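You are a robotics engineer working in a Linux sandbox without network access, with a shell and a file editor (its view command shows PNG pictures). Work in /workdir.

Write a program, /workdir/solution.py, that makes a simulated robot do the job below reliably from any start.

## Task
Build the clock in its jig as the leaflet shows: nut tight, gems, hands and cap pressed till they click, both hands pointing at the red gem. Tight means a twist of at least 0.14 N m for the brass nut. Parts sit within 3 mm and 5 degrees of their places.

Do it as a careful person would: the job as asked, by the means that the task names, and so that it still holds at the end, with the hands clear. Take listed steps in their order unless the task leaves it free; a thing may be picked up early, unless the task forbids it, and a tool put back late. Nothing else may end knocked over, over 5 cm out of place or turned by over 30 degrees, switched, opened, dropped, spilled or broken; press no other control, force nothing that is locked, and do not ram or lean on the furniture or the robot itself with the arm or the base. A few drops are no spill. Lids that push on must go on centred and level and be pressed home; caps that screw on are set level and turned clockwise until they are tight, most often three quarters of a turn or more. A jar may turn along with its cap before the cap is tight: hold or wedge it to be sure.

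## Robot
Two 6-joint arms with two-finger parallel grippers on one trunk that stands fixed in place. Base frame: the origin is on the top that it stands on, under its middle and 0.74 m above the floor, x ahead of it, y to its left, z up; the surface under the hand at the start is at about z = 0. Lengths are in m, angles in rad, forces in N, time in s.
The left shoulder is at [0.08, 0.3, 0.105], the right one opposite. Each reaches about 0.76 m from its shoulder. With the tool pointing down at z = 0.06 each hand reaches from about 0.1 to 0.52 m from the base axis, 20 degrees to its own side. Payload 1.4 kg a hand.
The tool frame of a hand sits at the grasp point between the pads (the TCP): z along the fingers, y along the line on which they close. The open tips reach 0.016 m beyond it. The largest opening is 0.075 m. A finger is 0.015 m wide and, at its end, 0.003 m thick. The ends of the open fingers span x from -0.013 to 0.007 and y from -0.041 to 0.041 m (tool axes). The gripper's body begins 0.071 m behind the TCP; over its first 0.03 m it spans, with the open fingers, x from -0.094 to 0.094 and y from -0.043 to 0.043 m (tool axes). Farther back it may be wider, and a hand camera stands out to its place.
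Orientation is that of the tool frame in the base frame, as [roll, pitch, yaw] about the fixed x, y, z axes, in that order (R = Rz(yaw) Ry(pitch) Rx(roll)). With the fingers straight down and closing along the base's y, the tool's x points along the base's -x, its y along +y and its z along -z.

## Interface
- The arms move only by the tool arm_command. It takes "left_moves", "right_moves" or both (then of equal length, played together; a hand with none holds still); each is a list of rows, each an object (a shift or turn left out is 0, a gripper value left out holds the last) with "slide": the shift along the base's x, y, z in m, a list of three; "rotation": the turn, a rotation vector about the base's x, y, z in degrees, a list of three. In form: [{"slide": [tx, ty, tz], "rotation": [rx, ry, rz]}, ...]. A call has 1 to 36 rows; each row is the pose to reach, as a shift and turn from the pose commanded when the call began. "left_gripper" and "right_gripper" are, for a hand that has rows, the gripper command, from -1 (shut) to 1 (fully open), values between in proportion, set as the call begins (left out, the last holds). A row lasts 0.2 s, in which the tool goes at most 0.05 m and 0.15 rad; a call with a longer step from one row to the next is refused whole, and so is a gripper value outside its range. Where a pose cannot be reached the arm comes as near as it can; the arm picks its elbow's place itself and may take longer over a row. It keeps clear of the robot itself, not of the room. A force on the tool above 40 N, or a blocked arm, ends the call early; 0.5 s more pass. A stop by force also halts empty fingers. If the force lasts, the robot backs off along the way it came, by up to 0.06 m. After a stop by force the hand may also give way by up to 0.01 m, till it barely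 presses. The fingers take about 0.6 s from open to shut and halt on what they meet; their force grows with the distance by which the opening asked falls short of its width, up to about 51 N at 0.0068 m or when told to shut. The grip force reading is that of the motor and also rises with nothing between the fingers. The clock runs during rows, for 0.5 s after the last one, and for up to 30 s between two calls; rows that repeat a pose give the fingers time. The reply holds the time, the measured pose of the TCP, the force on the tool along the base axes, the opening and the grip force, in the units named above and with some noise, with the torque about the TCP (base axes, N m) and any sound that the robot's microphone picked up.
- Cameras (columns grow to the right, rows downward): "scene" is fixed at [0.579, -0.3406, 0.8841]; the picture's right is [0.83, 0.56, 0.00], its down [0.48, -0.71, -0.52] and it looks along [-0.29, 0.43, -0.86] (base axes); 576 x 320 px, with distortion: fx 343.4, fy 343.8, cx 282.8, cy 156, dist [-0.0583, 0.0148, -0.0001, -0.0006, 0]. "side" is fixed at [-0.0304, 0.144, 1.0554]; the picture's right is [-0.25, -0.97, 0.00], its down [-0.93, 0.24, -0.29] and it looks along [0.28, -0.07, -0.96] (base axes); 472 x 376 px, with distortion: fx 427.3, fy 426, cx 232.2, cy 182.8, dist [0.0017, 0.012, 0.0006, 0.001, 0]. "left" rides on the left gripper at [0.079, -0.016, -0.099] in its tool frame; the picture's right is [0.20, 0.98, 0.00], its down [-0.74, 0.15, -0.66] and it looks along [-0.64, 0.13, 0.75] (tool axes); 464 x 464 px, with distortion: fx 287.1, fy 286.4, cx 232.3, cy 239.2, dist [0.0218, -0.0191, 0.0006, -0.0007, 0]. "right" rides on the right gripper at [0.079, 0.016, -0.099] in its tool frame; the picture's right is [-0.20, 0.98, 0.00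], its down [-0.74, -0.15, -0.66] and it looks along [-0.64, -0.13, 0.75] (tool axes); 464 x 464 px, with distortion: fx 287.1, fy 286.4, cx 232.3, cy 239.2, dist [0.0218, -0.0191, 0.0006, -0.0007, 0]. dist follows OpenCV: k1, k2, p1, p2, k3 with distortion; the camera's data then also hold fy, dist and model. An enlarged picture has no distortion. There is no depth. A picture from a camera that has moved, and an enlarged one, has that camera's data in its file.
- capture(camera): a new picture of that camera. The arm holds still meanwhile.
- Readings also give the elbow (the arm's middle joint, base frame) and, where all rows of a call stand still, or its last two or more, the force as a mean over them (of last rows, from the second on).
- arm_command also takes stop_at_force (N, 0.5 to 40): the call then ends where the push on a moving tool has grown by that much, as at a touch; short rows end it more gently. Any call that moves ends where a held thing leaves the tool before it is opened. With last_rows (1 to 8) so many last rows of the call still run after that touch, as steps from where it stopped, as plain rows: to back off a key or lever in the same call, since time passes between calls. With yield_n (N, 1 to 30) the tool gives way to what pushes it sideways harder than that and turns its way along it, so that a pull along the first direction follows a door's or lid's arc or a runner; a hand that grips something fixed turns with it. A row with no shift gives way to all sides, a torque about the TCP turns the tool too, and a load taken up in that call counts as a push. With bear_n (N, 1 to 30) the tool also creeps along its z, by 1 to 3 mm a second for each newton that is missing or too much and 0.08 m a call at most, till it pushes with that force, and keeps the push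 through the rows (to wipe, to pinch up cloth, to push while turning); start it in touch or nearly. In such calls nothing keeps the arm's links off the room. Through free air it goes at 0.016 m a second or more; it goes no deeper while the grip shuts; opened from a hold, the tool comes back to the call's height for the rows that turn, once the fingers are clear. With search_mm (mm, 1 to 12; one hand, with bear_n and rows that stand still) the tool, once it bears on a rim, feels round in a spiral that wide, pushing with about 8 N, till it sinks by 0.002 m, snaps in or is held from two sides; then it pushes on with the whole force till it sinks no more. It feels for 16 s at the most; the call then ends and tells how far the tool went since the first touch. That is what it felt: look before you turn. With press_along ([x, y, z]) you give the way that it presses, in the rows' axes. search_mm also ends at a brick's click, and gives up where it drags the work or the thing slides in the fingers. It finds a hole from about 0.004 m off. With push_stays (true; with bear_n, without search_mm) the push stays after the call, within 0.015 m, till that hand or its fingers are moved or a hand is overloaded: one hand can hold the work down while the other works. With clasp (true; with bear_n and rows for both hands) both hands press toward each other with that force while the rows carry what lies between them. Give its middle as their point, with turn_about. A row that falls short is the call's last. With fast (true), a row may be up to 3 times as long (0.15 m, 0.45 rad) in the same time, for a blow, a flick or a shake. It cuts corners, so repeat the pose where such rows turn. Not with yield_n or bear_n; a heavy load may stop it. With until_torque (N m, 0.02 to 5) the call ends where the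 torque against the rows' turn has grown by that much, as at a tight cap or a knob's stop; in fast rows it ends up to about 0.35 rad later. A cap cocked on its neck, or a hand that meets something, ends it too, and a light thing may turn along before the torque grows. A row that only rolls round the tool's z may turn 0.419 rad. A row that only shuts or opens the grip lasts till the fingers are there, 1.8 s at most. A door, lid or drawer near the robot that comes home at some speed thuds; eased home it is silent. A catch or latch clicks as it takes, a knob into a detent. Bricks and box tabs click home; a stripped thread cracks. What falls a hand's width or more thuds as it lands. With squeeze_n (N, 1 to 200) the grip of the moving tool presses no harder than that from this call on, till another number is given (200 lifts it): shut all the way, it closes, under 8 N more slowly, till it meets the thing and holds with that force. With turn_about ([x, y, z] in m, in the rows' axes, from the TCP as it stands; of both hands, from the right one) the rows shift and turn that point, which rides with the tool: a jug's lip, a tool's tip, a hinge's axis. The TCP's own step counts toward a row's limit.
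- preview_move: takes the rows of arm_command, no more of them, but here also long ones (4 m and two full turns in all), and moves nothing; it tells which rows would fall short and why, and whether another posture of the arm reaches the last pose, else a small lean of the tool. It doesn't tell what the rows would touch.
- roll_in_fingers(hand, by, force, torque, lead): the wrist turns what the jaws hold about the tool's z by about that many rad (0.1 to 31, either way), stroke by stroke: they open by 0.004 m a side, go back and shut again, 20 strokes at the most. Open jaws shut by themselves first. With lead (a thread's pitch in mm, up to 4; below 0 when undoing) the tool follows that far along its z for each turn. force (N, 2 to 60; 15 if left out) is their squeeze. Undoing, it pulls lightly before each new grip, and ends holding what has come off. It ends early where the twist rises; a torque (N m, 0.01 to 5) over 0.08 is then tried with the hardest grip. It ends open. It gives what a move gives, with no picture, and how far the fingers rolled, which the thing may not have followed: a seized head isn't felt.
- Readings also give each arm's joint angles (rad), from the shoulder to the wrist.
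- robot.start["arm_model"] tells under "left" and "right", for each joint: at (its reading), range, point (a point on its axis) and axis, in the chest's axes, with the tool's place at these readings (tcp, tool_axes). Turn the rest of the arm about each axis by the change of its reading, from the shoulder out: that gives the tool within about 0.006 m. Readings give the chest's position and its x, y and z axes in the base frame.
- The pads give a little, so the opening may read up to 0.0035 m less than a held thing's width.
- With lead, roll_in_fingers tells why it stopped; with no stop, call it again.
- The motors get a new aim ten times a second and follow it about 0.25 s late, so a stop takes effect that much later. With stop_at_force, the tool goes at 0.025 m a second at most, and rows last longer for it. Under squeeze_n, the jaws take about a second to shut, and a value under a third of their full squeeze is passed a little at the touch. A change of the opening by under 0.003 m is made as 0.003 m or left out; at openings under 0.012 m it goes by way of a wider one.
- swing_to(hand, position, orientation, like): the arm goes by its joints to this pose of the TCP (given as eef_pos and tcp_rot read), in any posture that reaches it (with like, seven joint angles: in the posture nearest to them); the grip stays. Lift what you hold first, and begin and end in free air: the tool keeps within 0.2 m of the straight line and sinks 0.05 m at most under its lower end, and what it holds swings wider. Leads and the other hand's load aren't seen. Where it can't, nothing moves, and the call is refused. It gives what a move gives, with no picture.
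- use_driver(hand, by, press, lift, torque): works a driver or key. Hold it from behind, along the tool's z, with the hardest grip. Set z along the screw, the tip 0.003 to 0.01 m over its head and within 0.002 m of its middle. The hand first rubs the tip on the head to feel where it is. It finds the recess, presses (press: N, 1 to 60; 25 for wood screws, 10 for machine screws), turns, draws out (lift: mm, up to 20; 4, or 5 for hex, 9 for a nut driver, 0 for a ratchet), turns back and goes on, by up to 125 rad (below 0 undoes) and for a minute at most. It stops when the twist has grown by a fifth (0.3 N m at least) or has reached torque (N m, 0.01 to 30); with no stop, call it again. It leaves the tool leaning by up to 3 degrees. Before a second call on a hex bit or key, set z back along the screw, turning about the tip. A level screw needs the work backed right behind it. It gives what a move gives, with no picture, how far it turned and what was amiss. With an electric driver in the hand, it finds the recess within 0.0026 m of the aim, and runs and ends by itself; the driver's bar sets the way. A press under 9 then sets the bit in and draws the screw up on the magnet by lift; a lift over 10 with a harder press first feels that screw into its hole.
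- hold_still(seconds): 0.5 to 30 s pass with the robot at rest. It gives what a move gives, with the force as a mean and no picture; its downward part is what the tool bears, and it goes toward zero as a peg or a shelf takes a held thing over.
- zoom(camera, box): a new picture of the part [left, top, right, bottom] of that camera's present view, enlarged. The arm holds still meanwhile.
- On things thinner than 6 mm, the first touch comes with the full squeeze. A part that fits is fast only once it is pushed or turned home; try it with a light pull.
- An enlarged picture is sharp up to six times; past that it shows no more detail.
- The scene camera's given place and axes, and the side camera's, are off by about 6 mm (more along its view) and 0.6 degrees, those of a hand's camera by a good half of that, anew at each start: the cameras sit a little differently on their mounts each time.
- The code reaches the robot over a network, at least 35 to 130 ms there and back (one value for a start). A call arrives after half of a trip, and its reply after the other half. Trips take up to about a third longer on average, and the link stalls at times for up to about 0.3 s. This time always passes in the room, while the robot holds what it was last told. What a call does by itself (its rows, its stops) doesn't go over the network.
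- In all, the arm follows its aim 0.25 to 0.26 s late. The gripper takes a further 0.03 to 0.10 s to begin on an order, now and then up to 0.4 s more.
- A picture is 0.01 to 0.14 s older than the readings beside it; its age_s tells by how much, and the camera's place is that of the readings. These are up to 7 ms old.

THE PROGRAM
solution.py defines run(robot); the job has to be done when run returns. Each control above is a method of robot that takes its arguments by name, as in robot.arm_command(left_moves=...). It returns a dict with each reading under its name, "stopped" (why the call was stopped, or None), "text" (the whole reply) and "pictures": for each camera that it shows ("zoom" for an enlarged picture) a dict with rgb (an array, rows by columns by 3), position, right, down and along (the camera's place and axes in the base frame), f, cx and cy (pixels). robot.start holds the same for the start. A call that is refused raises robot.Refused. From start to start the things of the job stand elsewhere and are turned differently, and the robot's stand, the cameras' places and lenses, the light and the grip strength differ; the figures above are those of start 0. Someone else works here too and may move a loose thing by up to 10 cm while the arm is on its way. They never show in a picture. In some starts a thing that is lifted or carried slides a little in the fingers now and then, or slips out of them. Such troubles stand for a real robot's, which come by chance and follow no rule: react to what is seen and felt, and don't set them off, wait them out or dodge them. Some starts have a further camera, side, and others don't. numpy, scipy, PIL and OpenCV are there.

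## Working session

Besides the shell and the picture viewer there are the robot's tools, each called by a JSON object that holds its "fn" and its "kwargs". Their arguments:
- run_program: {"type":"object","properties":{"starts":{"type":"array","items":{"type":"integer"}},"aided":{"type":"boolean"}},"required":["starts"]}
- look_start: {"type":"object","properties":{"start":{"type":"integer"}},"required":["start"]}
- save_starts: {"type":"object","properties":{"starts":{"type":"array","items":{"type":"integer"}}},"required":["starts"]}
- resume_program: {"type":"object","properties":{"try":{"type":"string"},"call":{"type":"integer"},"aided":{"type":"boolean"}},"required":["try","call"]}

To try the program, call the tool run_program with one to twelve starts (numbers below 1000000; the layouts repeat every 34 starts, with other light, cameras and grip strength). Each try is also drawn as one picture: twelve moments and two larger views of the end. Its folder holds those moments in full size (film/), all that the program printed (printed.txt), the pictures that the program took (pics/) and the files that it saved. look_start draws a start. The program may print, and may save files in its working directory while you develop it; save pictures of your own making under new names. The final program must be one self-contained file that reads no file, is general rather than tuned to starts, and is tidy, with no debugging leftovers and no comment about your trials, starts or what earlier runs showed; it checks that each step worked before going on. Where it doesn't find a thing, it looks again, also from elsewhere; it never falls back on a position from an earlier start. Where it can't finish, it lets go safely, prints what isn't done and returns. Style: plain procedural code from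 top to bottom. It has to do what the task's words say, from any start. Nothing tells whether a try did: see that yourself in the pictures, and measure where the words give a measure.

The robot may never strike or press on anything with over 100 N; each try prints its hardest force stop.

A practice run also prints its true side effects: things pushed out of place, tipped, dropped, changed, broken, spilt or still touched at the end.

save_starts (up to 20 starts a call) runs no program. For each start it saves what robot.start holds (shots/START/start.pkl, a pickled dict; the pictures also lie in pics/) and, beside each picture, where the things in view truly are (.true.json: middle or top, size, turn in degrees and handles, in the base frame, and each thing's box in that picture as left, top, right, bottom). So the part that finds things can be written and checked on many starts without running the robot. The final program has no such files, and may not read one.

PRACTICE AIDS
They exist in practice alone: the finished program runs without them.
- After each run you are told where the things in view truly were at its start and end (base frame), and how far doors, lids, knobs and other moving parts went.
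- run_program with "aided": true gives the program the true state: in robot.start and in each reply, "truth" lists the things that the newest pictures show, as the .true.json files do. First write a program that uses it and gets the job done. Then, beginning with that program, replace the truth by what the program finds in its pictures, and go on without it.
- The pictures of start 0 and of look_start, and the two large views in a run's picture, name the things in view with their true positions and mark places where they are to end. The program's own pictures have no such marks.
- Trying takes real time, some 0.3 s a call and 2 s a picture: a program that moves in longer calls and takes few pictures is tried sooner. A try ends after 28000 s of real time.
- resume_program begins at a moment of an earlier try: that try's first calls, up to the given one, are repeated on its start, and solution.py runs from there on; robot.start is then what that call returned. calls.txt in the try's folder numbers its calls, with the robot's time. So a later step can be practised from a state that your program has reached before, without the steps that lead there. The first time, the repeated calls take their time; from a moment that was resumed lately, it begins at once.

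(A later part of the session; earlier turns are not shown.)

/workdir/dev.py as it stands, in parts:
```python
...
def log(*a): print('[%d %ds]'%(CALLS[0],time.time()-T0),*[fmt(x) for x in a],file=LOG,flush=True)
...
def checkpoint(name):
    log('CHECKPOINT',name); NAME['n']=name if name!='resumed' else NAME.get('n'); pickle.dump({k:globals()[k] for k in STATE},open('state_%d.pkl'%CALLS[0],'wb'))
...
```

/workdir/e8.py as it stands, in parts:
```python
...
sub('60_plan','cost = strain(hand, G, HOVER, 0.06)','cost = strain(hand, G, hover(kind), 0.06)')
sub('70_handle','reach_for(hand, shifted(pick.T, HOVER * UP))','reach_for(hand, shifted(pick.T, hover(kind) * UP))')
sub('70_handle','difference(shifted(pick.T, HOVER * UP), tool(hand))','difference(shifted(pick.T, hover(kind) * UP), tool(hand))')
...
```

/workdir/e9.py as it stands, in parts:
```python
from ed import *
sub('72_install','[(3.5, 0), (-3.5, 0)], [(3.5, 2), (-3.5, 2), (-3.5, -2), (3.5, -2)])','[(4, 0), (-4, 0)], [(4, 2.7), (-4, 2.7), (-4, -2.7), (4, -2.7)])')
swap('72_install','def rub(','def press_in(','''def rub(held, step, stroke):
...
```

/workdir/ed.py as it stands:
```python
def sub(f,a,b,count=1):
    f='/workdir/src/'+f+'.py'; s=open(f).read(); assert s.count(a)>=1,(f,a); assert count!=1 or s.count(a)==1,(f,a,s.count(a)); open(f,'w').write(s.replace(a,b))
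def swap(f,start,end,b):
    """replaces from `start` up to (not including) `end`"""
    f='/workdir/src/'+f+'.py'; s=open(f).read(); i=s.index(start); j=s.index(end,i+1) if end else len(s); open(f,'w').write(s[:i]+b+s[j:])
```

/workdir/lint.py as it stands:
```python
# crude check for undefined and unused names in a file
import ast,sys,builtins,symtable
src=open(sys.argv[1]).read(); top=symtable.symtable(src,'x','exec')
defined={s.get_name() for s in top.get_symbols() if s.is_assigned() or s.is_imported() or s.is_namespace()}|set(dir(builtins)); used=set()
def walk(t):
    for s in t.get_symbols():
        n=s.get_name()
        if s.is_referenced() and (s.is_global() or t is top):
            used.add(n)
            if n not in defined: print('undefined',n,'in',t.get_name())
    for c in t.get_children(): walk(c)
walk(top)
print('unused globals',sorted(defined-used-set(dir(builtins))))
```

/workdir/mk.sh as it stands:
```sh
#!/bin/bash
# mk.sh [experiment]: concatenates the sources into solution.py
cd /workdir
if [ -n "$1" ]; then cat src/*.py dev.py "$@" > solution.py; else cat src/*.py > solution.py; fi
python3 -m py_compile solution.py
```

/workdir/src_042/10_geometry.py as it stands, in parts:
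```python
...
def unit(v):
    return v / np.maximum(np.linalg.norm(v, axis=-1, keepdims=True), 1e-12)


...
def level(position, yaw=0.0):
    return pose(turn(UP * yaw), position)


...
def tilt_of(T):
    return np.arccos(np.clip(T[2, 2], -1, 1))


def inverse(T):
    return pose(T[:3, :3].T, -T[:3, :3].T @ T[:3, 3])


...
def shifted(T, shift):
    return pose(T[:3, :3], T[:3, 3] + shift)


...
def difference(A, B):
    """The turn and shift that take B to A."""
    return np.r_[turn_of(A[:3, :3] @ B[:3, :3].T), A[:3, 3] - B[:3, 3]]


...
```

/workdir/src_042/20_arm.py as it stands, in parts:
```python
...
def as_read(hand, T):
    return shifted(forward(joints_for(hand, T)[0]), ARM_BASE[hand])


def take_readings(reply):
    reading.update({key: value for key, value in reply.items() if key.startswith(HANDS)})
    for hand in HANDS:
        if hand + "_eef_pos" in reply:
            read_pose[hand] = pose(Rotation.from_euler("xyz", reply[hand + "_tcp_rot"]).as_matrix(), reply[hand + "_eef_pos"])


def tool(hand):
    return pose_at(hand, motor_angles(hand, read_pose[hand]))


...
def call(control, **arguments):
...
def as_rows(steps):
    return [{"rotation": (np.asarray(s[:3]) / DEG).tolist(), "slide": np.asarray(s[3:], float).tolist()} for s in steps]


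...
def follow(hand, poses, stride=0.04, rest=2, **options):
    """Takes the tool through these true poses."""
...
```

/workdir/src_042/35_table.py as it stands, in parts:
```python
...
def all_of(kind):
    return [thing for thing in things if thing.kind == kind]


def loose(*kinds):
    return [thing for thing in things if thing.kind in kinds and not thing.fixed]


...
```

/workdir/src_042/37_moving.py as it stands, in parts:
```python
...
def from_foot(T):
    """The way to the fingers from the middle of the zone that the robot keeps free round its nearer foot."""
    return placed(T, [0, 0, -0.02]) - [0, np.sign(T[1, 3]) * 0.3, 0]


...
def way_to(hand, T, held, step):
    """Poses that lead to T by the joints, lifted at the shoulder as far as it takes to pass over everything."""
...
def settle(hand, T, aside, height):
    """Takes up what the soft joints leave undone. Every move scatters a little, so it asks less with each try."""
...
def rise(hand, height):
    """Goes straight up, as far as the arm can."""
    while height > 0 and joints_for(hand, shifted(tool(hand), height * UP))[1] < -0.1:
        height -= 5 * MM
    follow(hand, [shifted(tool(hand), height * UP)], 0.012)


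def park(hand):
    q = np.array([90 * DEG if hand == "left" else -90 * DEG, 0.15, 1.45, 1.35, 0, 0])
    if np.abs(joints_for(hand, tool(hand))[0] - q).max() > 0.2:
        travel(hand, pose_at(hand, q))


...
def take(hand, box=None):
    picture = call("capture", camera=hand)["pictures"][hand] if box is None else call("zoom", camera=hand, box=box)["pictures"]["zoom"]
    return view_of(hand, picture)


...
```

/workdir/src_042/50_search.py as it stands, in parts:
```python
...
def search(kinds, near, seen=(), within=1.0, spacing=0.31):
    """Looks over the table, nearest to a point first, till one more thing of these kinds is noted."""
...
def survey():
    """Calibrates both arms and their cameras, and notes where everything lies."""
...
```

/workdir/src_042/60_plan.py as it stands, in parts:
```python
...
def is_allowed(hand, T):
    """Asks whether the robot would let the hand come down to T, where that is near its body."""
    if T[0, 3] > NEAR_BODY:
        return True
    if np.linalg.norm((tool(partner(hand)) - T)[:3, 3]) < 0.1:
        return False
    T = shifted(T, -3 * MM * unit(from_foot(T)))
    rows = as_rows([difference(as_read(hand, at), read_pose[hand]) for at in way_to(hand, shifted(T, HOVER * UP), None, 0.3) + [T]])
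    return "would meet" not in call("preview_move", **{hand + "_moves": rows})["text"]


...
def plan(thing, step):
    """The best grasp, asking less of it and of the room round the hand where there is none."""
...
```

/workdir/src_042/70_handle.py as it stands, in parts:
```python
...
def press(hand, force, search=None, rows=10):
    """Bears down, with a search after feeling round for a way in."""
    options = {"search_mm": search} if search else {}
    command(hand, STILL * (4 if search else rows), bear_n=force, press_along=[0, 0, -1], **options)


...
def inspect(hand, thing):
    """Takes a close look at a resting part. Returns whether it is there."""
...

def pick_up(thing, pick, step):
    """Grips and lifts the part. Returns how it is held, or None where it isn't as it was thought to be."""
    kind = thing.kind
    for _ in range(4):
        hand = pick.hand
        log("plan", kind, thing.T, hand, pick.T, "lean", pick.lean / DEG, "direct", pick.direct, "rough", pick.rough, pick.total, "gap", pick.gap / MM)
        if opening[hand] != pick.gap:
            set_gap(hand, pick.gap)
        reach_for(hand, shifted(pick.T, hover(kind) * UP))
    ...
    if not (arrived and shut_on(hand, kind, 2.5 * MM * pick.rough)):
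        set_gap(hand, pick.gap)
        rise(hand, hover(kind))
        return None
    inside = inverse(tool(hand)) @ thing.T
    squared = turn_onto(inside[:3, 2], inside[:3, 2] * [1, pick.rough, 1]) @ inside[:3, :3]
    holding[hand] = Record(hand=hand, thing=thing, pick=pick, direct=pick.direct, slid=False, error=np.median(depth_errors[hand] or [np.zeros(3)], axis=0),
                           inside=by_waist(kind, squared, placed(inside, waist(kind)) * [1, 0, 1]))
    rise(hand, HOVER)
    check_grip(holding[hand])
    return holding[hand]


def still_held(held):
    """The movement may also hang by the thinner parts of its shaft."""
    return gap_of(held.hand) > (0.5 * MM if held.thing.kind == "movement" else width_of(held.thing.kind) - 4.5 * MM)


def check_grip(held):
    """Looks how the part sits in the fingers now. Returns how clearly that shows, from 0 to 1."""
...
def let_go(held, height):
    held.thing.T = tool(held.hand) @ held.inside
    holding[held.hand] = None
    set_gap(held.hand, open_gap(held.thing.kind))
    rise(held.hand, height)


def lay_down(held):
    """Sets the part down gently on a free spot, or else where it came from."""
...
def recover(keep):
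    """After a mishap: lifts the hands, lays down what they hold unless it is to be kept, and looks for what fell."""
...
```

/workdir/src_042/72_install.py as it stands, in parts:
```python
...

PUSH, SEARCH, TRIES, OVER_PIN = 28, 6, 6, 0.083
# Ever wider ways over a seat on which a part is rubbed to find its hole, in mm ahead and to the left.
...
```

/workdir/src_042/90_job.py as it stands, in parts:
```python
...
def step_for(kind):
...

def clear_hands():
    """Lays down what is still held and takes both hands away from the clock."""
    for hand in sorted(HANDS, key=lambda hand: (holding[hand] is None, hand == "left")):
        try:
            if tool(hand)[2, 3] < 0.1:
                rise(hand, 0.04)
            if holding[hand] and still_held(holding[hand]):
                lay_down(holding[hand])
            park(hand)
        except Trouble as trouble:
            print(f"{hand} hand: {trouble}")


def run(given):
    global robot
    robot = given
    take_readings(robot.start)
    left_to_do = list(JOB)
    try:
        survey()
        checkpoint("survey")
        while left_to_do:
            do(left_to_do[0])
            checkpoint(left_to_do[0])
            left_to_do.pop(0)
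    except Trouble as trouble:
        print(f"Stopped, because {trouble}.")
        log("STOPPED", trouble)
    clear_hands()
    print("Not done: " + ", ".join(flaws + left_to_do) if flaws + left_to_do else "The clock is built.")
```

```bash
cd /workdir && cat > e.py <<'E'
from ed import *
sub('60_plan','''    rows = as_rows([difference(as_read(hand, at), read_pose[hand]) for at in way_to(hand, shifted(T, HOVER * UP), None, 0.3) + [T]])
    return "would meet" not in call("preview_move", **{hand + "_moves": rows})["text"]
''','''    steps = [difference(as_read(hand, at), read_pose[hand]) for at in way_to(hand, shifted(T, HOVER * UP), None, 0.3) + [T]]
    for before, step in zip(steps, steps[1:]):
        if np.linalg.norm((step - before)[:3]) > np.pi:  # a turn of more than half a circle has to go on the same way round
            step[:3] -= 2 * np.pi * unit(step[:3])
    answer = call("preview_move", **{hand + "_moves": as_rows(steps)})["text"]
    log("preview", hand, T, answer[:200])
    return "would meet" not in answer and "no clear posture" not in answer
''')
sub('70_handle','''def pick_up(thing, pick, step):''','''def lift(held):
    """Lifts the part. Where it comes off a post and the board hangs on it, it is put back and False is returned."""
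    hand, slack = held.hand, [1 * DEG, 1 * DEG, 4 * DEG, 4 * MM, 4 * MM, 1 * MM]
    boards = [board for board in all_of("board") if np.linalg.norm((board.T - held.thing.T)[:3, 3]) < 0.1 and held.thing.T[2, 3] > POST_TOP - 2 * MM]
    before = take(hand) if boards else None
    rise(hand, HOVER)
    for board in boards:
        lay, view = fit([before], SHAPES["board"], board.T, slack, 8 * MM).T, take(hand)
        stayed, lifted = (fit([view], SHAPES["board"], T, slack, 3 * MM).quality for T in (lay, view.tool @ inverse(before.tool) @ lay))
        log("board", held.thing.kind, "before", fit([before], SHAPES["board"], board.T, slack, 8 * MM).quality, dm(difference(lay, board.T)), "stayed", stayed, "lifted", lifted)
        if lifted > max(stayed + 0.2, 0.4):
            settle(hand, shifted(before.tool, 5 * MM * UP), 2.5 * MM, 2 * MM)
            press(hand, 2)
            let_go(held, HOVER)
            return False
    return True


def pick_up(thing, pick, step):''')
sub('70_handle','''    rise(hand, HOVER)
    check_grip(holding[hand])
    return holding[hand]
''','''    if lift(holding[hand]):
        check_grip(holding[hand])
    return holding[hand]
''')
swap('90_job','def clear_hands','def run(','''def clear_hands():
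    """Lays down what is still held, at the last try right where the hand is, and takes both hands away from the clock."""
    for hand in sorted(HANDS, key=lambda hand: (holding[hand] is None, hand == "left")):
        for tries_left in (2, 1, 0):
            try:
                if holding[hand] and not tries_left:
                    press(hand, 2, rows=30)
                    let_go(holding[hand], HOVER)
                if tool(hand)[2, 3] < 0.1:
                    rise(hand, 0.04)
                if holding[hand] and still_held(holding[hand]):
                    lay_down(holding[hand])
                park(hand)
                break
            except Trouble as trouble:
                print(f"{hand} hand: {trouble}")


''')
sub('72_install','28, 6, 6, 0.083','28, 6, 8, 0.083')
E
python3 e.py; cat src/40_survey.py src/50_search.py; cat none.py
```

```text
# ---------------------------------------------------------------- finding the large things

# Colour by which it is first spotted, height of that colour, height of its foot, turns to try in degrees, least quality of a fit.
LARGE = {
    "dial": ("yellow", 0.034, PEDESTAL_TOP, range(0, 30, 6), 0.3),
    "base": ("oak", BASE_TOP, 0.0, range(-18, 19, 6), 0.4),
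    "tray": ("pine", TRAY_TOP, 0.0, range(-90, 90, 9), 0.5),
    "board": ("pine", BOARD_TOP, 0.0, range(-45, 46, 6), 0.5),
}
ROUGH, LEVEL = [6 * DEG] * 3 + [0.03] * 3, [1 * DEG, 1 * DEG, 6 * DEG, 0.01, 0.01, 4 * MM]


def learn_colour_cast(views):
    """Takes the grey of the table as white."""
    pixels = np.concatenate([view.raw[:len(view.raw) // 3:3, ::3].reshape(-1, 3) for view in views])
    pixels = pixels[pixels.max(1) > np.percentile(pixels.max(1), 30)] + 1
    grey = np.median(pixels[np.ptp(pixels, axis=1) < 0.25 * pixels.max(1)], axis=0)
    for _ in range(2):
        grey = np.median(pixels[np.ptp(np.log(pixels / grey), axis=1) < 0.1], axis=0)
    table_colour[views[0].camera] = grey.astype(np.float32)


def patches(view, colour, z, least, most, sureness=0.6):
    """The middles of the patches of this colour that show between least and most square mm if they lie at height z."""
    mask = (likeness(view.rgb, colour, (25, 25)) > sureness) * open_pixels(view)
    _, _, stats, middles = cv2.connectedComponentsWithStats(mask)
    keep = np.nonzero(stats[1:, 4] > 3)[0] + 1
    points = on_plane(view, middles[keep], z) if len(keep) else []
    return [p for p, count in zip(points, stats[keep, 4]) if least < count * (pixel_size(view, p) / MM) ** 2 < most
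            and -0.03 < p[0] < 0.6 and np.linalg.norm(p - view.eye) < 0.65]


def share_in_sight(view, shape, T):
    return np.mean(in_sight(view, outline_of(view, shape, T, 100)[0]))


def twelve_o_clock(view, T):
    """The dial's pose with x toward its white triangle, or None where that doesn't show."""
    turns = [T @ level((0, 0, 0), hour * np.pi / 6) for hour in range(12)]
    spots = np.array([placed(t, [[56 * MM, 0, 4 * MM]])[0] for t in turns])
    white = sample(view, project(view, spots)[None])[0].min(1) * in_sight(view, spots)
    best, second = np.argsort(-white)[:2]
    return turns[best] if white[best] > max(0.7, 1.7 * white[second]) else None


def fit_large(view, kind, starts, slack, reach):
    found = max((fit([view], SHAPES[kind], T, slack, reach) for T in starts), key=lambda f: f.quality)
    return found if found.quality > LARGE[kind][4] and share_in_sight(view, SHAPES[kind], found.T) > 0.55 else None


def refind(view, kind, T, slack, reach):
    """Looks for the thing within reach of T."""
    if (T[:3, 3] - view.eye) @ view.T[:3, 2] < 0.05 or share_in_sight(view, SHAPES[kind], T) < 0.45:
        return None
    if reach < 10 * MM:
        return fit_large(view, kind, [T], slack, reach)
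    starts = [T @ level([0, 0, z * slack[5]], a * DEG) for z in (-0.7, 0, 0.7) for a in (-7, 0, 7)]
    ranked = match(view, SHAPES[kind], starts, grid([reach, reach, 0], reach / 6), reach / 6)
    return fit_large(view, kind, [T for _, T in ranked[:3]], slack, reach / 2.5)


def spot_large(view, kind, slack, taken):
    """Looks for the thing anywhere in the view where the map of heights is not taken."""
    colour, top, foot, turns, _ = LARGE[kind]
    results = []
    for seed in patches(view, colour, top, 900, 50000):
        if height_at(taken, seed) == 0:
            starts = [level([*seed[:2], foot], a * DEG) for a in turns]
            score, best = match(view, SHAPES[kind], starts, grid([0.07, 0.07, 0], 0.01), 0.01, 80)[0]
            results.append(score > 0.15 and height_at(taken, best[:3, 3]) == 0 and refind(view, kind, best, slack, 0.03))
    found = max(filter(None, results), key=lambda f: f.quality, default=None)
    if found and kind == "dial":
        T = twelve_o_clock(view, found.T)
        found = None if T is None else fit_large(view, kind, [T], slack, 2 * MM)
    return found


def flat_at(T, z):
    return level([*T[:2, 3], z], yaw_of(T))


def find_large(views, kind, slack):
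    """Notes the thing where most of the views show it."""
    taken = height_map(things)
    sightings = [(view, found) for view in views if (found := spot_large(view, kind, slack, taken))]
    groups = [[(view, other) for view, other in sightings if np.linalg.norm((found.T - other.T)[:2, 3]) < 2 * slack[3]
               and abs(wrap(yaw_of(found.T) - yaw_of(other.T))) < 15 * DEG] for _, found in sightings]
    if groups:
        group = max(groups, key=lambda group: sum(found.quality ** 3 for _, found in group))
        thing = note(kind, flat_at(max(group, key=lambda entry: entry[1].quality)[1].T, LARGE[kind][2]))
        for view, found in group:
            add_fix(view, thing, found)
        calibrate()


def take_bearings(views, reaches):
    """Calibrates the arms on the large things in these views."""
    for reach in reaches:
        fixes.clear()
        for view in map(refreshed, views):
            for thing in things:
                slack = [2 * DEG] * 3 + [0.01] * 3 if reach < 10 * MM else [4 * DEG] * 3 + [0.02] * 3
                found = thing.kind in LARGE and refind(view, thing.kind, thing.T, slack, reach)
                if found:
                    add_fix(view, thing, found)
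        calibrate()
    for view in views:
        refreshed(view)


# ---------------------------------------------------------------- looking round

surveyed = []
fallen = set()


def look_from_above(hand, point, aside=0.0):
    """A view of the point, or None where the arm doesn't get to one."""
    T = viewpoint(hand, point, room_around(things), aside=aside)
    if T is None:
        return None
    try:
        park(partner(hand))
        travel(hand, T)
    except Trouble as trouble:
        print(f"looking round: {trouble}")
        log("TROUBLE", "looking", trouble)
        rise(hand, 0.03)
        return None
    return take(hand)


def search(kinds, near, seen=(), within=1.0, spacing=0.31):
    """Looks over the table, nearest to a point first, till one more thing of these kinds is noted."""
    spots, floors = [0.28, the("base").T[1, 3], 0] + grid([0.24, 0.44, 0], 0.04), floor_map()
    spots[:, 2] = height_at(floors, spots)
    spots = spots[(spots[:, 2] < 0.05) & (np.linalg.norm((spots - near)[:, :2], axis=1) < within)]
    views, known = list(seen), len(loose(*kinds))
    while len(loose(*kinds)) == known:
        for view in views:
            sight = spots - view.eye
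            well_seen = in_sight(view, spots, 8 * MM) & (np.linalg.norm(sight, axis=1) < spacing) & (unit(sight) @ view.T[:3, 2] > 0.8)
            spots = spots[~well_seen | hidden(floors, view.eye, spots + 4 * MM * UP)]
        if not len(spots):
            return False
        spots = spots[np.argsort(np.linalg.norm((spots - near)[:, :2], axis=1))]
        spot, spots = spots[0], spots[1:]
        hand = min(HANDS, key=lambda hand: abs(np.linalg.norm(spot - ARM_BASE[hand]) - 0.25))
        views = list(filter(None, [look_from_above(hand, spot)]))
        for kind in set(kinds) & set(LARGE):
            find_large(views, kind, LEVEL)
        find_small(views, set(kinds) & fallen)
        log("search", kinds, spot / MM, len(views), [(thing.kind, where(thing.T)) for thing in loose(*kinds)])
    return True


def survey():
    """Calibrates both arms and their cameras, and notes where everything lies."""
    for hand in HANDS:
        mount_given[hand] = inverse(read_pose[hand]) @ camera_pose(robot.start["pictures"][hand])
        first = view_of(hand, robot.start["pictures"][hand])
        lenses[hand] = Record(K=first.K, dist=first.dist, size=np.array(first.rgb.shape[1::-1]))
        follow(hand, [shifted(tool(hand), [-0.03, 0, 0.15 - tool(hand)[2, 3]])], gap=FULL_GAP)
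    views = []
    for hand, bearings in (("right", (-10, 30, 70)), ("left", (-70, -30, 10, 50))):
        for bearing in np.array(bearings) * DEG:
            travel(hand, pose(hand_turn(bearing, 3 * DEG), placed(level(ARM_BASE[hand], bearing), [0.21, 0, 0.175])))
            views.append(take(hand))
        own = views[-len(bearings):]
        learn_colour_cast(own)
        find_fingers([refreshed(view) for view in own])
        if hand == "right":
            park(hand)
    for kind in ("base", "tray", "dial"):
        find_large([refreshed(view) for view in views], kind, ROUGH)
    base = the("base").T[:3, 3]
    dial = the("dial").T[:3, 3] if all_of("dial") else base + [0.04, 0.27, 0.03]
    tray = the("tray").T[:3, 3] + TRAY_TOP * UP if all_of("tray") else base + [-0.04, -0.23, 0]
    board = base + [0.12, -0.24, BOARD_TOP]
    for hand, point, aside in (("left", dial, 50), ("left", dial, -40), ("left", base + BASE_TOP * UP, 50), ("left", base + BASE_TOP * UP, -50),
                               ("left", tray, 0), ("left", board, 0), ("right", base + BASE_TOP * UP, 0), ("right", tray, -50),
                               ("right", tray, 50), ("right", board, 0), ("right", board + [-0.09, -0.13, 0], 0)):
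        views += filter(None, [look_from_above(hand, point, aside * DEG)])
    take_bearings(views, (0.03, 6 * MM))
    for kind, near in (("dial", dial), ("tray", tray), ("board", board)):
        if not all_of(kind):
            find_large(views[7:], kind, LEVEL)
    take_bearings(views, (3 * MM,))
    for kind, near in (("dial", dial), ("tray", tray), ("board", board)):
        if not all_of(kind):
            search([kind], near)
    the("base").fixed = True
    find_small(views)
    log("survey", [(thing.kind, where(thing.T)) for thing in things])
    surveyed.extend(views)
LIMIT=5200
```

```bash
cd /workdir && cat > exp.py <<'E'
LIMIT=2400
def run(r):
    global robot
    robot=r; take_readings(r.start)
    try:
        survey(); checkpoint('survey')
        real=the('dial'); fake=Record(kind='dial',T=the('base').T@level((0,0,0.04),0),fixed=True,laid=0); things.insert(0,fake)
        for thing in [t for t in things if not t.fixed and t.kind in GEMS+('gem','cap') and np.linalg.norm(from_foot(t.T))<0.19][:2]:
            for h in HANDS: park(h)
            step=step_for(thing.kind if thing.kind!='gem' else 'pink gem')
            for i in range(3):
                try:
                    pick=plan(thing,step); log('NEAR',thing.kind,thing.T,pick is not None)
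                    held=pick and pick_up(thing,pick,step)
                    if held: lay_down(held); log('NEAR OK'); break
                except Trouble as e: log('TROUBLE',e); recover(False)
        for kind in ('minute hand','hour hand','cap','nut','steel washer','rubber washer'):
            for thing in [t for t in loose(kind) if t.T[2,3]>0.016][:1]:
              for deeper in ((0,4,5.5) if kind in ('minute hand','hour hand','cap') else (0,)):
                try:
                    w,hh,sq=GRIPS[kind]; step=step_for(kind); pick=plan(thing,step)
                    if not pick: continue
                    plain=globals()['come_down']
                    globals()['come_down']=lambda hand,T: plain(hand,shifted(T,-deeper*MM*UP))
                    try: held=pick_up(thing,pick,step)
                    finally: globals()['come_down']=plain
                    log('DEEPER',kind,deeper,held is not None)
                    if held:
                        T=shifted(pick.T,-deeper*MM*UP)
                        settle(held.hand,shifted(T,0.012*UP),0.7*MM,2*MM); follow(held.hand,[shifted(T,0.008*UP),shifted(T,0.004*UP)],0.004); press(held.hand,2); let_go(held,HOVER)
                        if not inspect(held.hand,thing) or thing.T[2,3]<0.016 or tilt_of(thing.T)>8*DEG: break
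                except Trouble as e: log('TROUBLE',e); recover(False); break
        clear_hands()
    except Exception as e: log('CRASH',traceback.format_exc()); print('CRASH',repr(e))
E
./mk.sh exp.py && python3 lint.py solution.py | tail -5
```

```text
undefined BLOB in resume
unused globals ['LIMIT', '_', 'go_on']
```

{"fn": "run_program", "kwargs": {"starts": [62,64,63,53], "aided": true}}

```text
start 62: the program ran to its end; ended at 316 s after 161 calls; force stops 0; side effects: none; picture: runs/043_start62/film.png
truly, at the start (base frame, m): clock movement middle [0.168, 0.13, 0.027], turned 62.0 degrees; rubber washer middle [0.422, 0.015, 0.02], turned -90.0 degrees; clock dial middle [0.386, 0.418, 0.032], turned -58.0 degrees; steel washer middle [0.422, -0.035, 0.019], turned -90.0 degrees; brass nut middle [0.422, -0.085, 0.022], turned -90.0 degrees; hour hand middle [0.482, 0.002, 0.022], turned 180.0 degrees; minute hand middle [0.482, -0.108, 0.022], turned -180.0 degrees; centre cap middle [0.408, -0.213, 0.006], turned -7.0 degrees; green gem middle [0.285, -0.034, 0.017], turned -89.0 degrees; pink gem middle [0.326, -0.074, 0.017], turned -89.0 degrees; blue gem middle [0.256, 0.06, 0.008], turned -133.0 degrees; green gem middle [0.183, -0.059, 0.008], turned -16.0 degrees; pink gem middle [0.201, -0.069, 0.009], turned -72.0 degrees; blue gem middle [0.325, -0.034, 0.017], turned -89.0 degrees; green gem middle [0.135, -0.089, 0.009], turned -170.0 degrees; pink gem middle [0.302, 0.067, 0.009], turned 56.0 degrees
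truly, at the end (base frame, m): clock movement middle [0.168, 0.13, 0.027], turned 62.0 degrees; rubber washer middle [0.429, 0.014, 0.02], turned -88.0 degrees; clock dial middle [0.386, 0.418, 0.032], turned -58.0 degrees; steel washer middle [0.427, -0.035, 0.019], turned -105.0 degrees; brass nut middle [0.426, -0.086, 0.022], turned -91.0 degrees; hour hand middle [0.48, 0.01, 0.012], turned -135.0 degrees; minute hand middle [0.468, -0.106, 0.013], turned 85.0 degrees; centre cap middle [0.408, -0.213, 0.006], turned -7.0 degrees; green gem middle [0.285, -0.034, 0.017], turned -89.0 degrees; pink gem middle [0.326, -0.074, 0.017], turned -89.0 degrees; blue gem middle [0.256, 0.06, 0.008], turned -133.0 degrees; green gem middle [0.183, -0.059, 0.008], turned -16.0 degrees; pink gem middle [0.201, -0.069, 0.009], turned -72.0 degrees; blue gem middle [0.325, -0.034, 0.017], turned -89.0 degrees; green gem middle [0.135, -0.089, 0.009], turned -170.0 degrees; pink gem middle [0.302, 0.067, 0.009], turned 56.0 degrees

start 64: the program ran to its end; ended at 367 s after 194 calls; force stops 0; side effects: none; picture: runs/043_start64/film.png
truly, at the start (base frame, m): clock movement middle [0.198, 0.387, 0.027], turned 8.0 degrees; rubber washer middle [0.424, 0.061, 0.02], turned -88.0 degrees; clock dial middle [0.431, 0.457, 0.032], turned -89.0 degrees; steel washer middle [0.425, 0.011, 0.019], turned -88.0 degrees; brass nut middle [0.427, -0.039, 0.022], turned -88.0 degrees; hour hand middle [0.484, 0.05, 0.022], turned -178.0 degrees; minute hand middle [0.488, -0.06, 0.022], turned -178.0 degrees; centre cap middle [0.398, -0.146, 0.006], turned 174.0 degrees; green gem middle [0.292, 0.015, 0.017], turned -90.0 degrees; pink gem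 middle [0.332, -0.025, 0.017], turned -90.0 degrees; blue gem middle [0.24, 0.098, 0.008], turned -55.0 degrees; green gem middle [0.175, -0.021, 0.008], turned 149.0 degrees; pink gem middle [0.116, -0.001, 0.008], turned 113.0 degrees; blue gem middle [0.332, 0.015, 0.017], turned -90.0 degrees; green gem middle [0.368, -0.092, 0.009], turned 153.0 degrees; pink gem middle [0.109, 0.2, 0.009], turned 90.0 degrees
truly, at the end (base frame, m): clock movement middle [0.198, 0.387, 0.027], turned 8.0 degrees; rubber washer middle [0.428, 0.059, 0.02], turned -90.0 degrees; clock dial middle [0.431, 0.457, 0.032], turned -89.0 degrees; steel washer middle [0.43, 0.01, 0.019], turned -93.0 degrees; brass nut middle [0.421, -0.018, 0.012], turned 135.0 degrees; hour hand middle [0.462, 0.05, 0.01], turned 10.0 degrees; minute hand middle [0.48, -0.065, 0.014], turned 174.0 degrees; centre cap middle [0.398, -0.146, 0.006], turned 174.0 degrees; green gem middle [0.292, 0.015, 0.017], turned -90.0 degrees; pink gem middle [0.332, -0.025, 0.017], turned -90.0 degrees; blue gem middle [0.24, 0.098, 0.008], turned -55.0 degrees; green gem middle [0.175, -0.021, 0.008], turned 149.0 degrees; pink gem middle [0.116, -0.001, 0.008], turned 113.0 degrees; blue gem middle [0.332, 0.015, 0.017], turned -90.0 degrees; green gem middle [0.368, -0.092, 0.009], turned 153.0 degrees; pink gem middle [0.109, 0.2, 0.009], turned 90.0 degrees

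start 63: the program ran to its end; ended at 351 s after 179 calls; force stops 0; side effects: none; picture: runs/043_start63/film.png
truly, at the start (base frame, m): clock movement middle [0.186, 0.48, 0.027], turned -32.0 degrees; rubber washer middle [0.411, 0.007, 0.02], turned -87.0 degrees; clock dial middle [0.428, 0.482, 0.032], turned -92.0 degrees; steel washer middle [0.414, -0.043, 0.019], turned -87.0 degrees; brass nut middle [0.417, -0.093, 0.022], turned -87.0 degrees; hour hand middle [0.471, -0.002, 0.022], turned -177.0 degrees; minute hand middle [0.478, -0.112, 0.022], turned -177.0 degrees; centre cap middle [0.439, -0.145, 0.014], turned 5.0 degrees; green gem middle [0.298, 0.036, 0.017], turned -90.0 degrees; pink gem middle [0.338, -0.004, 0.017], turned -90.0 degrees; blue gem middle [0.067, 0.166, 0.008], turned 20.0 degrees; green gem middle [0.224, -0.099, 0.008], turned 29.0 degrees; pink gem middle [0.159, -0.053, 0.008], turned 39.0 degrees; blue gem middle [0.338, 0.036, 0.017], turned -90.0 degrees; green gem middle [0.17, 0.04, 0.009], turned 67.0 degrees; pink gem middle [0.298, 0.076, 0.017], turned -90.0 degrees
truly, at the end (base frame, m): clock movement middle [0.186, 0.48, 0.027], turned -32.0 degrees; rubber washer middle [0.417, 0.006, 0.02], turned -86.0 degrees; clock dial middle [0.428, 0.482, 0.032], turned -92.0 degrees; steel washer middle [0.409, -0.024, 0.009], turned 148.0 degrees; brass nut middle [0.425, -0.093, 0.022], turned -86.0 degrees; hour hand middle [0.477, -0.001, 0.022], turned -176.0 degrees; minute hand middle [0.457, -0.112, 0.01], turned 7.0 degrees; centre cap middle [0.445, -0.147, 0.014], turned 6.0 degrees; green gem middle [0.298, 0.036, 0.017], turned -90.0 degrees; pink gem middle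 [0.338, -0.004, 0.017], turned -90.0 degrees; blue gem middle [0.067, 0.166, 0.008], turned 20.0 degrees; green gem middle [0.224, -0.099, 0.008], turned 29.0 degrees; pink gem middle [0.159, -0.053, 0.008], turned 39.0 degrees; blue gem middle [0.338, 0.036, 0.017], turned -90.0 degrees; green gem middle [0.17, 0.04, 0.009], turned 67.0 degrees; pink gem middle [0.298, 0.076, 0.017], turned -90.0 degrees

start 53: the program ran to its end; ended at 310 s after 173 calls; force stops 0; side effects: none; picture: runs/043_start53/film.png
truly, at the start (base frame, m): clock movement middle [0.146, 0.217, 0.027], turned 163.0 degrees; rubber washer middle [0.422, -0.135, 0.02], turned -90.0 degrees; clock dial middle [0.399, 0.236, 0.032], turned -94.0 degrees; steel washer middle [0.422, -0.185, 0.019], turned -90.0 degrees; brass nut middle [0.422, -0.235, 0.022], turned -90.0 degrees; hour hand middle [0.482, -0.148, 0.022], turned 180.0 degrees; minute hand middle [0.482, -0.258, 0.022], turned -180.0 degrees; centre cap middle [0.414, -0.351, 0.006], turned -165.0 degrees; green gem middle [0.38, -0.163, 0.008], turned 6.0 degrees; pink gem middle [0.362, -0.268, 0.008], turned -142.0 degrees; green gem middle [0.292, -0.265, 0.017], turned -90.0 degrees; pink gem middle [0.172, -0.125, 0.009], turned 20.0 degrees; blue gem middle [0.332, -0.185, 0.017], turned -90.0 degrees; green gem middle [0.252, -0.225, 0.017], turned -90.0 degrees; pink gem middle [0.306, -0.098, 0.009], turned 60.0 degrees; blue gem middle [0.333, -0.353, 0.009], turned 161.0 degrees
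truly, at the end (base frame, m): clock movement middle [0.146, 0.217, 0.027], turned 163.0 degrees; rubber washer middle [0.425, -0.136, 0.02], turned -91.0 degrees; clock dial middle [0.399, 0.236, 0.032], turned -94.0 degrees; steel washer middle [0.394, -0.193, 0.005], turned -37.0 degrees; brass nut middle [0.426, -0.235, 0.022], turned -87.0 degrees; hour hand middle [0.461, -0.151, 0.01], turned 16.0 degrees; minute hand middle [0.472, -0.256, 0.014], turned 166.0 degrees; centre cap middle [0.414, -0.351, 0.006], turned -165.0 degrees; green gem middle [0.38, -0.163, 0.008], turned 6.0 degrees; pink gem middle [0.362, -0.268, 0.008], turned -142.0 degrees; green gem middle [0.292, -0.265, 0.017], turned -90.0 degrees; blue gem middle [0.332, -0.185, 0.017], turned -90.0 degrees; green gem middle [0.252, -0.225, 0.017], turned -90.0 degrees; blue gem middle [0.333, -0.353, 0.009], turned 161.0 degrees; green gem middle [0.468, -0.07, 0.009], turned -145.0 degrees; pink gem middle [0.252, -0.185, 0.017], turned -90.0 degrees
```

```bash
cd /workdir && for s in 62 64 63 53; do echo == $s; grep -h "NEAR\|DEEPER\| board \|TROUBLE\|CRASH\|gap .* 200\|in hand" runs/043_start$s/log.txt | grep -v survey | sed 's/ r\[[^]]*\] s\[[^]]*\]//' | cut -c1-140; done; grep -h "preview " runs/043_start64/log.txt | cut -c1-200 | head -20
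```

```text
== 62
[53 141s] gap minute hand 200 12.0
[56 143s] board minute hand before 0.92 stayed 0.95 lifted 0.02
[57 144s] in hand minute hand q 0.7 s 0.62 [1.5, -0.4, 9.3]
[57 144s] DEEPER minute hand 0 True
[82 187s] gap hour hand 200 12.6
[85 189s] board hour hand before 0.68 stayed 0.7 lifted 0.02
[86 190s] in hand hour hand q 0.73 s 0.58 [8.1, 0.3, 16.8]
[86 190s] DEEPER hour hand 0 True
[104 214s] gap nut 200 20.7
[107 216s] board nut before 0.9 stayed 0.94 lifted 0.02
[108 216s] in hand nut q 0.9 s 0.76 [2.5, 0.4, 11.9]
[108 216s] DEEPER nut 0 True
[127 240s] board steel washer before 0.9 stayed 0.93 lifted 0.03
[128 241s] in hand steel washer q 0.65 s 0.74 [1.8, 0.2, 8.3]
[128 241s] DEEPER steel washer 0 True
[150 270s] board rubber washer before 0.41 stayed 0.42 lifted 0.33
[151 271s] in hand rubber washer q 0.67 s 0.51 [1.3, 0.3, 9.3]
[151 271s] DEEPER rubber washer 0 True
== 64
[53 164s] gap minute hand 200 12.8
[56 167s] board minute hand before 0.9 stayed 0.94 lifted 0.38
[57 168s] in hand minute hand q 0.48 s -0.13 [-1.0, 0.1, 16.9]
[57 168s] DEEPER minute hand 0 True
[72 189s] gap minute hand 200 12.8
[75 192s] board minute hand before 0.91 stayed 0.94 lifted 0.4
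[76 193s] in hand minute hand q 0.45 s -0.14 [-2.6, 0.0, 13.8]
[76 193s] DEEPER minute hand 4 True
[98 229s] gap hour hand 200 12.8
[101 231s] board hour hand before 0.57 stayed 0.65 lifted 0.03
[102 232s] in hand hour hand q 0.8 s 0.61 [2.2, 0.1, 15.1]
[102 232s] DEEPER hour hand 0 True
[116 250s] gap hour hand 200 12.8
[119 253s] board hour hand before 0.77 stayed 0.83 lifted 0.03
[120 254s] in hand hour hand q 0.76 s 0.52 [0.9, 0.1, 8.0]
[120 254s] DEEPER hour hand 4 True
[143 286s] gap nut 200 20.3
[146 289s] board nut before 0.8 stayed 0.88 lifted 0.03
[147 289s] in hand nut q 0.83 s 0.8 [3.2, 0.2, 12.6]
[147 289s] DEEPER nut 0 True
[166 316s] board steel washer before 0.91 stayed 0.94 lifted 0.13
[167 316s] in hand steel washer q 0.51 s 0.67 [3.2, -0.2, 9.4]
[167 316s] DEEPER steel washer 0 True
[184 342s] board rubber washer before 0.97 stayed 0.87 lifted 0.4
[185 343s] in hand rubber washer q 0.77 s 0.8 [0.8, 0.1, 10.4]
[185 343s] DEEPER rubber washer 0 True
== 63
[52 159s] gap minute hand 200 12.8
[55 162s] board minute hand before 0.9 stayed 0.94 lifted 0.42
[56 162s] in hand minute hand q 0.56 s -0.04 [-0.0, -0.0, 16.3]
[56 162s] DEEPER minute hand 0 True
[71 183s] gap minute hand 200 12.8
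[74 186s] board minute hand before 0.85 stayed 0.9 lifted 0.42
[75 187s] in hand minute hand q 0.35 s 0.24 [1.4, 0.1, 9.6]
[75 187s] DEEPER minute hand 4 True
[94 227s] gap cap 200 11.9
[96 229s] in hand cap q 0.68 s 0.72 [-0.9, -0.1, 13.8]
[96 229s] DEEPER cap 0 True
[121 268s] gap nut 200 20.5
[124 271s] board nut before 0.8 stayed 0.89 lifted 0.03
[125 272s] in hand nut q 0.89 s 0.77 [2.6, 0.3, 13.1]
[125 272s] DEEPER nut 0 True
[146 301s] board steel washer before 0.49 stayed 0.84 lifted 0.19
[147 302s] in hand steel washer q 0.7 s 0.75 [5.2, 0.2, 8.5]
[147 302s] DEEPER steel washer 0 True
[168 332s] board rubber washer before 0.91 stayed 0.85 lifted 0.38
[169 333s] in hand rubber washer q 0.82 s 0.86 [0.3, 0.2, 9.4]
[169 333s] DEEPER rubber washer 0 True
== 53
[52 155s] gap minute hand 200 12.5
[55 157s] board minute hand before 0.9 stayed 0.91 lifted 0.39
[56 158s] in hand minute hand q 0.6 s -0.01 [0.1, -0.0, 14.2]
[56 158s] DEEPER minute hand 0 True
[73 177s] gap minute hand 200 12.5
[76 180s] board minute hand before 0.86 stayed 0.9 lifted 0.44
[77 180s] in hand minute hand q 0.55 s 0.02 [1.4, -0.1, 11.9]
[77 180s] DEEPER minute hand 4 True
[101 208s] gap hour hand 200 12.5
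[104 210s] board hour hand before 0.89 stayed 0.93 lifted 0.03
[105 211s] in hand hour hand q 0.88 s 0.61 [0.9, -0.1, 15.3]
[105 211s] DEEPER hour hand 0 True
[121 236s] gap nut 200 20.5
[124 239s] board nut before 0.85 stayed 0.88 lifted 0.04
[125 239s] in hand nut q 0.81 s 0.81 [0.5, -0.1, 14.6]
[125 239s] DEEPER nut 0 True
[144 263s] board steel washer before 0.88 stayed 0.9 lifted 0.03
[145 264s] in hand steel washer q 0.72 s 0.74 [2.8, -0.0, 9.6]
[145 264s] DEEPER steel washer 0 True
[163 288s] board rubber washer before 0.8 stayed 0.86 lifted 0.04
[164 289s] in hand rubber washer q 0.73 s 0.67 [1.4, -0.0, 10.8]
[164 289s] DEEPER rubber washer 0 True
```

```bash
cd /workdir && cat > e.py <<'E'
from ed import *
swap('70_handle','def lift(held):','def pick_up(','''def lift(held):
    """Lifts the part. Where it comes off a post and the board doesn't stay behind, it is put back and False is returned."""
    hand, start, slack = held.hand, tool(held.hand), [1 * DEG, 1 * DEG, 4 * DEG, 4 * MM, 4 * MM, 1 * MM]
    on_post = held.thing.T[2, 3] > POST_TOP - 2 * MM and any(np.linalg.norm((board.T - held.thing.T)[:3, 3]) < 0.1 for board in all_of("board"))
    before = fit([take(hand)], SHAPES["board"], the("board").T, slack, 8 * MM) if on_post else None
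    rise(hand, HOVER)
    if on_post and before.quality > 0.6 and fit([take(hand)], SHAPES["board"], before.T, slack, 4 * MM).quality < 0.6 * before.quality:
        log("BOARD came along", before.quality)
        settle(hand, shifted(start, 5 * MM * UP), 1.5 * MM, 2 * MM)
        press(hand, 2)
        let_go(held, HOVER)
        return False
    return True


''')
E
python3 e.py; cat > exp.py <<'E'
LIMIT=2400
def run(r):
    global robot
    robot=r; take_readings(r.start)
    try:
        survey(); checkpoint('survey')
        real=the('dial'); fake=Record(kind='dial',T=the('base').T@level((0,0,0.04),0),fixed=True,laid=0); things.insert(0,fake)
        for near in ((0.09,0.19,0),(0.12,0.37,0),(0.1,0.0,0)): search(list(GEMS)+['gem'],np.array(near),within=0.07)
        for thing in sorted([t for t in things if not t.fixed and t.kind in GEMS+('gem','cap') and t.T[0,3]<0.14],key=lambda t:np.linalg.norm(from_foot(t.T)))[:3]:
            step=step_for(thing.kind if thing.kind!='gem' else 'pink gem')
            for i in range(3):
                try:
                    for h in HANDS: park(h)
                    pick=plan(thing,step); log('NEAR',thing.kind,thing.T,pick is not None)
                    held=pick and pick_up(thing,pick,step)
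                    if held: lay_down(held); log('NEAR OK'); break
                except Trouble as e: log('TROUBLE',e); failed_picks.append(pick); recover(False)
        clear_hands()
    except Exception as e: log('CRASH',traceback.format_exc()); print('CRASH',repr(e))
E
./mk.sh exp.py && echo ok
```

```text
ok
```

{"fn": "run_program", "kwargs": {"starts": [64,63,42,49]}}

```text
start 64: the program ran to its end; ended at 307 s after 250 calls; force stops 0; side effects: none; picture: runs/044_start64/film.png
truly, at the start (base frame, m): clock movement middle [0.198, 0.387, 0.027], turned 8.0 degrees; rubber washer middle [0.424, 0.061, 0.02], turned -88.0 degrees; clock dial middle [0.431, 0.457, 0.032], turned -89.0 degrees; steel washer middle [0.425, 0.011, 0.019], turned -88.0 degrees; brass nut middle [0.427, -0.039, 0.022], turned -88.0 degrees; hour hand middle [0.484, 0.05, 0.022], turned -178.0 degrees; minute hand middle [0.488, -0.06, 0.022], turned -178.0 degrees; centre cap middle [0.398, -0.146, 0.006], turned 174.0 degrees; green gem middle [0.292, 0.015, 0.017], turned -90.0 degrees; pink gem middle [0.332, -0.025, 0.017], turned -90.0 degrees; blue gem middle [0.24, 0.098, 0.008], turned -55.0 degrees; green gem middle [0.175, -0.021, 0.008], turned 149.0 degrees; pink gem middle [0.116, -0.001, 0.008], turned 113.0 degrees; blue gem middle [0.332, 0.015, 0.017], turned -90.0 degrees; green gem middle [0.368, -0.092, 0.009], turned 153.0 degrees; pink gem middle [0.109, 0.2, 0.009], turned 90.0 degrees
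truly, at the end (base frame, m): clock movement middle [0.198, 0.387, 0.027], turned 8.0 degrees; rubber washer middle [0.424, 0.061, 0.02], turned -88.0 degrees; clock dial middle [0.431, 0.457, 0.032], turned -89.0 degrees; steel washer middle [0.425, 0.011, 0.019], turned -88.0 degrees; brass nut middle [0.427, -0.039, 0.022], turned -88.0 degrees; hour hand middle [0.484, 0.05, 0.022], turned -178.0 degrees; minute hand middle [0.488, -0.06, 0.022], turned -178.0 degrees; centre cap middle [0.398, -0.146, 0.006], turned 174.0 degrees; green gem middle [0.292, 0.015, 0.017], turned -90.0 degrees; pink gem middle [0.332, -0.025, 0.017], turned -90.0 degrees; blue gem middle [0.24, 0.098, 0.008], turned -55.0 degrees; green gem middle [0.175, -0.021, 0.008], turned 149.0 degrees; pink gem middle [0.313, 0.03, 0.021], turned 125.0 degrees; blue gem middle [0.332, 0.015, 0.017], turned -90.0 degrees; green gem middle [0.368, -0.092, 0.009], turned 153.0 degrees; pink gem middle [0.27, 0.037, 0.021], turned -22.0 degrees

start 63: the program ran to its end; ended at 333 s after 415 calls; force stops 0; side effects: none; picture: runs/044_start63/film.png
truly, at the start (base frame, m): clock movement middle [0.186, 0.48, 0.027], turned -32.0 degrees; rubber washer middle [0.411, 0.007, 0.02], turned -87.0 degrees; clock dial middle [0.428, 0.482, 0.032], turned -92.0 degrees; steel washer middle [0.414, -0.043, 0.019], turned -87.0 degrees; brass nut middle [0.417, -0.093, 0.022], turned -87.0 degrees; hour hand middle [0.471, -0.002, 0.022], turned -177.0 degrees; minute hand middle [0.478, -0.112, 0.022], turned -177.0 degrees; centre cap middle [0.439, -0.145, 0.014], turned 5.0 degrees; green gem middle [0.298, 0.036, 0.017], turned -90.0 degrees; pink gem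 middle [0.338, -0.004, 0.017], turned -90.0 degrees; blue gem middle [0.067, 0.166, 0.008], turned 20.0 degrees; green gem middle [0.224, -0.099, 0.008], turned 29.0 degrees; pink gem middle [0.159, -0.053, 0.008], turned 39.0 degrees; blue gem middle [0.338, 0.036, 0.017], turned -90.0 degrees; green gem middle [0.17, 0.04, 0.009], turned 67.0 degrees; pink gem middle [0.298, 0.076, 0.017], turned -90.0 degrees
truly, at the end (base frame, m): clock movement middle [0.186, 0.48, 0.027], turned -32.0 degrees; rubber washer middle [0.411, 0.007, 0.02], turned -87.0 degrees; clock dial middle [0.428, 0.482, 0.032], turned -92.0 degrees; steel washer middle [0.414, -0.043, 0.019], turned -87.0 degrees; brass nut middle [0.417, -0.093, 0.022], turned -87.0 degrees; hour hand middle [0.471, -0.002, 0.022], turned -177.0 degrees; minute hand middle [0.478, -0.112, 0.022], turned -177.0 degrees; green gem middle [0.298, 0.036, 0.017], turned -90.0 degrees; pink gem middle [0.338, -0.004, 0.017], turned -90.0 degrees; blue gem middle [0.279, 0.014, 0.021], turned -26.0 degrees; green gem middle [0.224, -0.099, 0.008], turned 29.0 degrees; pink gem middle [0.159, -0.053, 0.008], turned 39.0 degrees; blue gem middle [0.338, 0.036, 0.017], turned -90.0 degrees; green gem middle [0.17, 0.04, 0.009], turned 67.0 degrees; pink gem middle [0.298, 0.076, 0.017], turned -90.0 degrees; blue gem middle [0.269, -0.171, 0.009], turned 81.0 degrees

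start 42: the program ran to its end; ended at 242 s after 83 calls; force stops 0; side effects: none; picture: runs/044_start42/film.png
truly, at the start (base frame, m): clock movement middle [0.16, 0.477, 0.027], turned -88.0 degrees; rubber washer middle [0.406, 0.171, 0.02], turned -94.0 degrees; clock dial middle [0.422, 0.575, 0.032], turned -90.0 degrees; steel washer middle [0.402, 0.121, 0.019], turned -94.0 degrees; brass nut middle [0.398, 0.071, 0.022], turned -94.0 degrees; hour hand middle [0.465, 0.154, 0.022], turned 176.0 degrees; minute hand middle [0.456, 0.044, 0.022], turned 176.0 degrees; centre cap middle [0.352, -0.077, 0.006], turned 125.0 degrees; green gem middle [0.179, 0.137, 0.008], turned -25.0 degrees; pink gem middle [0.332, 0.075, 0.017], turned -90.0 degrees; blue gem middle [0.158, 0.223, 0.008], turned -83.0 degrees; green gem middle [0.114, 0.088, 0.008], turned 16.0 degrees; pink gem middle [0.252, 0.035, 0.017], turned -90.0 degrees; blue gem middle [0.332, 0.115, 0.017], turned -90.0 degrees; green gem middle [0.199, -0.004, 0.009], turned 82.0 degrees; pink gem middle [0.197, 0.291, 0.009], turned 104.0 degrees
truly, at the end (base frame, m): clock movement middle [0.16, 0.477, 0.027], turned -88.0 degrees; rubber washer middle [0.406, 0.171, 0.02], turned -94.0 degrees; clock dial middle [0.422, 0.575, 0.032], turned -90.0 degrees; steel washer middle [0.402, 0.121, 0.019], turned -94.0 degrees; brass nut middle [0.398, 0.071, 0.022], turned -94.0 degrees; hour hand middle [0.465, 0.154, 0.022], turned 176.0 degrees; minute hand middle [0.456, 0.044, 0.022], turned 176.0 degrees; centre cap middle [0.352, -0.077, 0.006], turned 125.0 degrees; green gem middle [0.179, 0.137, 0.008], turned -25.0 degrees; pink gem middle [0.332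, 0.075, 0.017], turned -90.0 degrees; blue gem middle [0.158, 0.223, 0.008], turned -83.0 degrees; green gem middle [0.272, 0.095, 0.021], turned -58.0 degrees; pink gem middle [0.252, 0.035, 0.017], turned -90.0 degrees; blue gem middle [0.332, 0.115, 0.017], turned -90.0 degrees; green gem middle [0.199, -0.004, 0.009], turned 82.0 degrees; pink gem middle [0.197, 0.291, 0.009], turned 104.0 degrees

start 49: the program ran to its end; ended at 315 s after 102 calls; force stops 0; side effects: none; picture: runs/044_start49/film.png
truly, at the start (base frame, m): clock movement middle [0.234, 0.5, 0.027], turned -128.0 degrees; rubber washer middle [0.424, 0.136, 0.02], turned -86.0 degrees; clock dial middle [0.417, 0.601, 0.032], turned -101.0 degrees; steel washer middle [0.427, 0.086, 0.019], turned -86.0 degrees; brass nut middle [0.43, 0.036, 0.022], turned -86.0 degrees; hour hand middle [0.485, 0.127, 0.022], turned -176.0 degrees; minute hand middle [0.492, 0.018, 0.022], turned -176.0 degrees; centre cap middle [0.379, 0.027, 0.006], turned -99.0 degrees; green gem middle [0.292, 0.115, 0.017], turned -90.0 degrees; pink gem middle [0.332, 0.075, 0.017], turned -90.0 degrees; blue gem middle [0.163, 0.241, 0.008], turned 172.0 degrees; green gem middle [0.283, -0.068, 0.008], turned 108.0 degrees; pink gem middle [0.203, -0.064, 0.008], turned -86.0 degrees; blue gem middle [0.332, 0.115, 0.017], turned -90.0 degrees; green gem middle [0.164, 0.028, 0.009], turned 80.0 degrees; blue gem middle [0.283, -0.034, 0.009], turned 46.0 degrees
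truly, at the end (base frame, m): clock movement middle [0.234, 0.5, 0.027], turned -128.0 degrees; rubber washer middle [0.424, 0.136, 0.02], turned -86.0 degrees; clock dial middle [0.417, 0.601, 0.032], turned -101.0 degrees; steel washer middle [0.427, 0.086, 0.019], turned -86.0 degrees; brass nut middle [0.43, 0.036, 0.022], turned -86.0 degrees; hour hand middle [0.485, 0.127, 0.022], turned -176.0 degrees; minute hand middle [0.492, 0.018, 0.022], turned -176.0 degrees; centre cap middle [0.379, 0.027, 0.006], turned -99.0 degrees; green gem middle [0.292, 0.115, 0.017], turned -90.0 degrees; pink gem middle [0.332, 0.075, 0.017], turned -90.0 degrees; blue gem middle [0.163, 0.241, 0.008], turned 172.0 degrees; green gem middle [0.283, -0.068, 0.008], turned 108.0 degrees; pink gem middle [0.203, -0.064, 0.008], turned -86.0 degrees; blue gem middle [0.332, 0.115, 0.017], turned -90.0 degrees; green gem middle [0.164, 0.028, 0.009], turned 80.0 degrees; blue gem middle [0.283, -0.034, 0.009], turned 46.0 degrees
```

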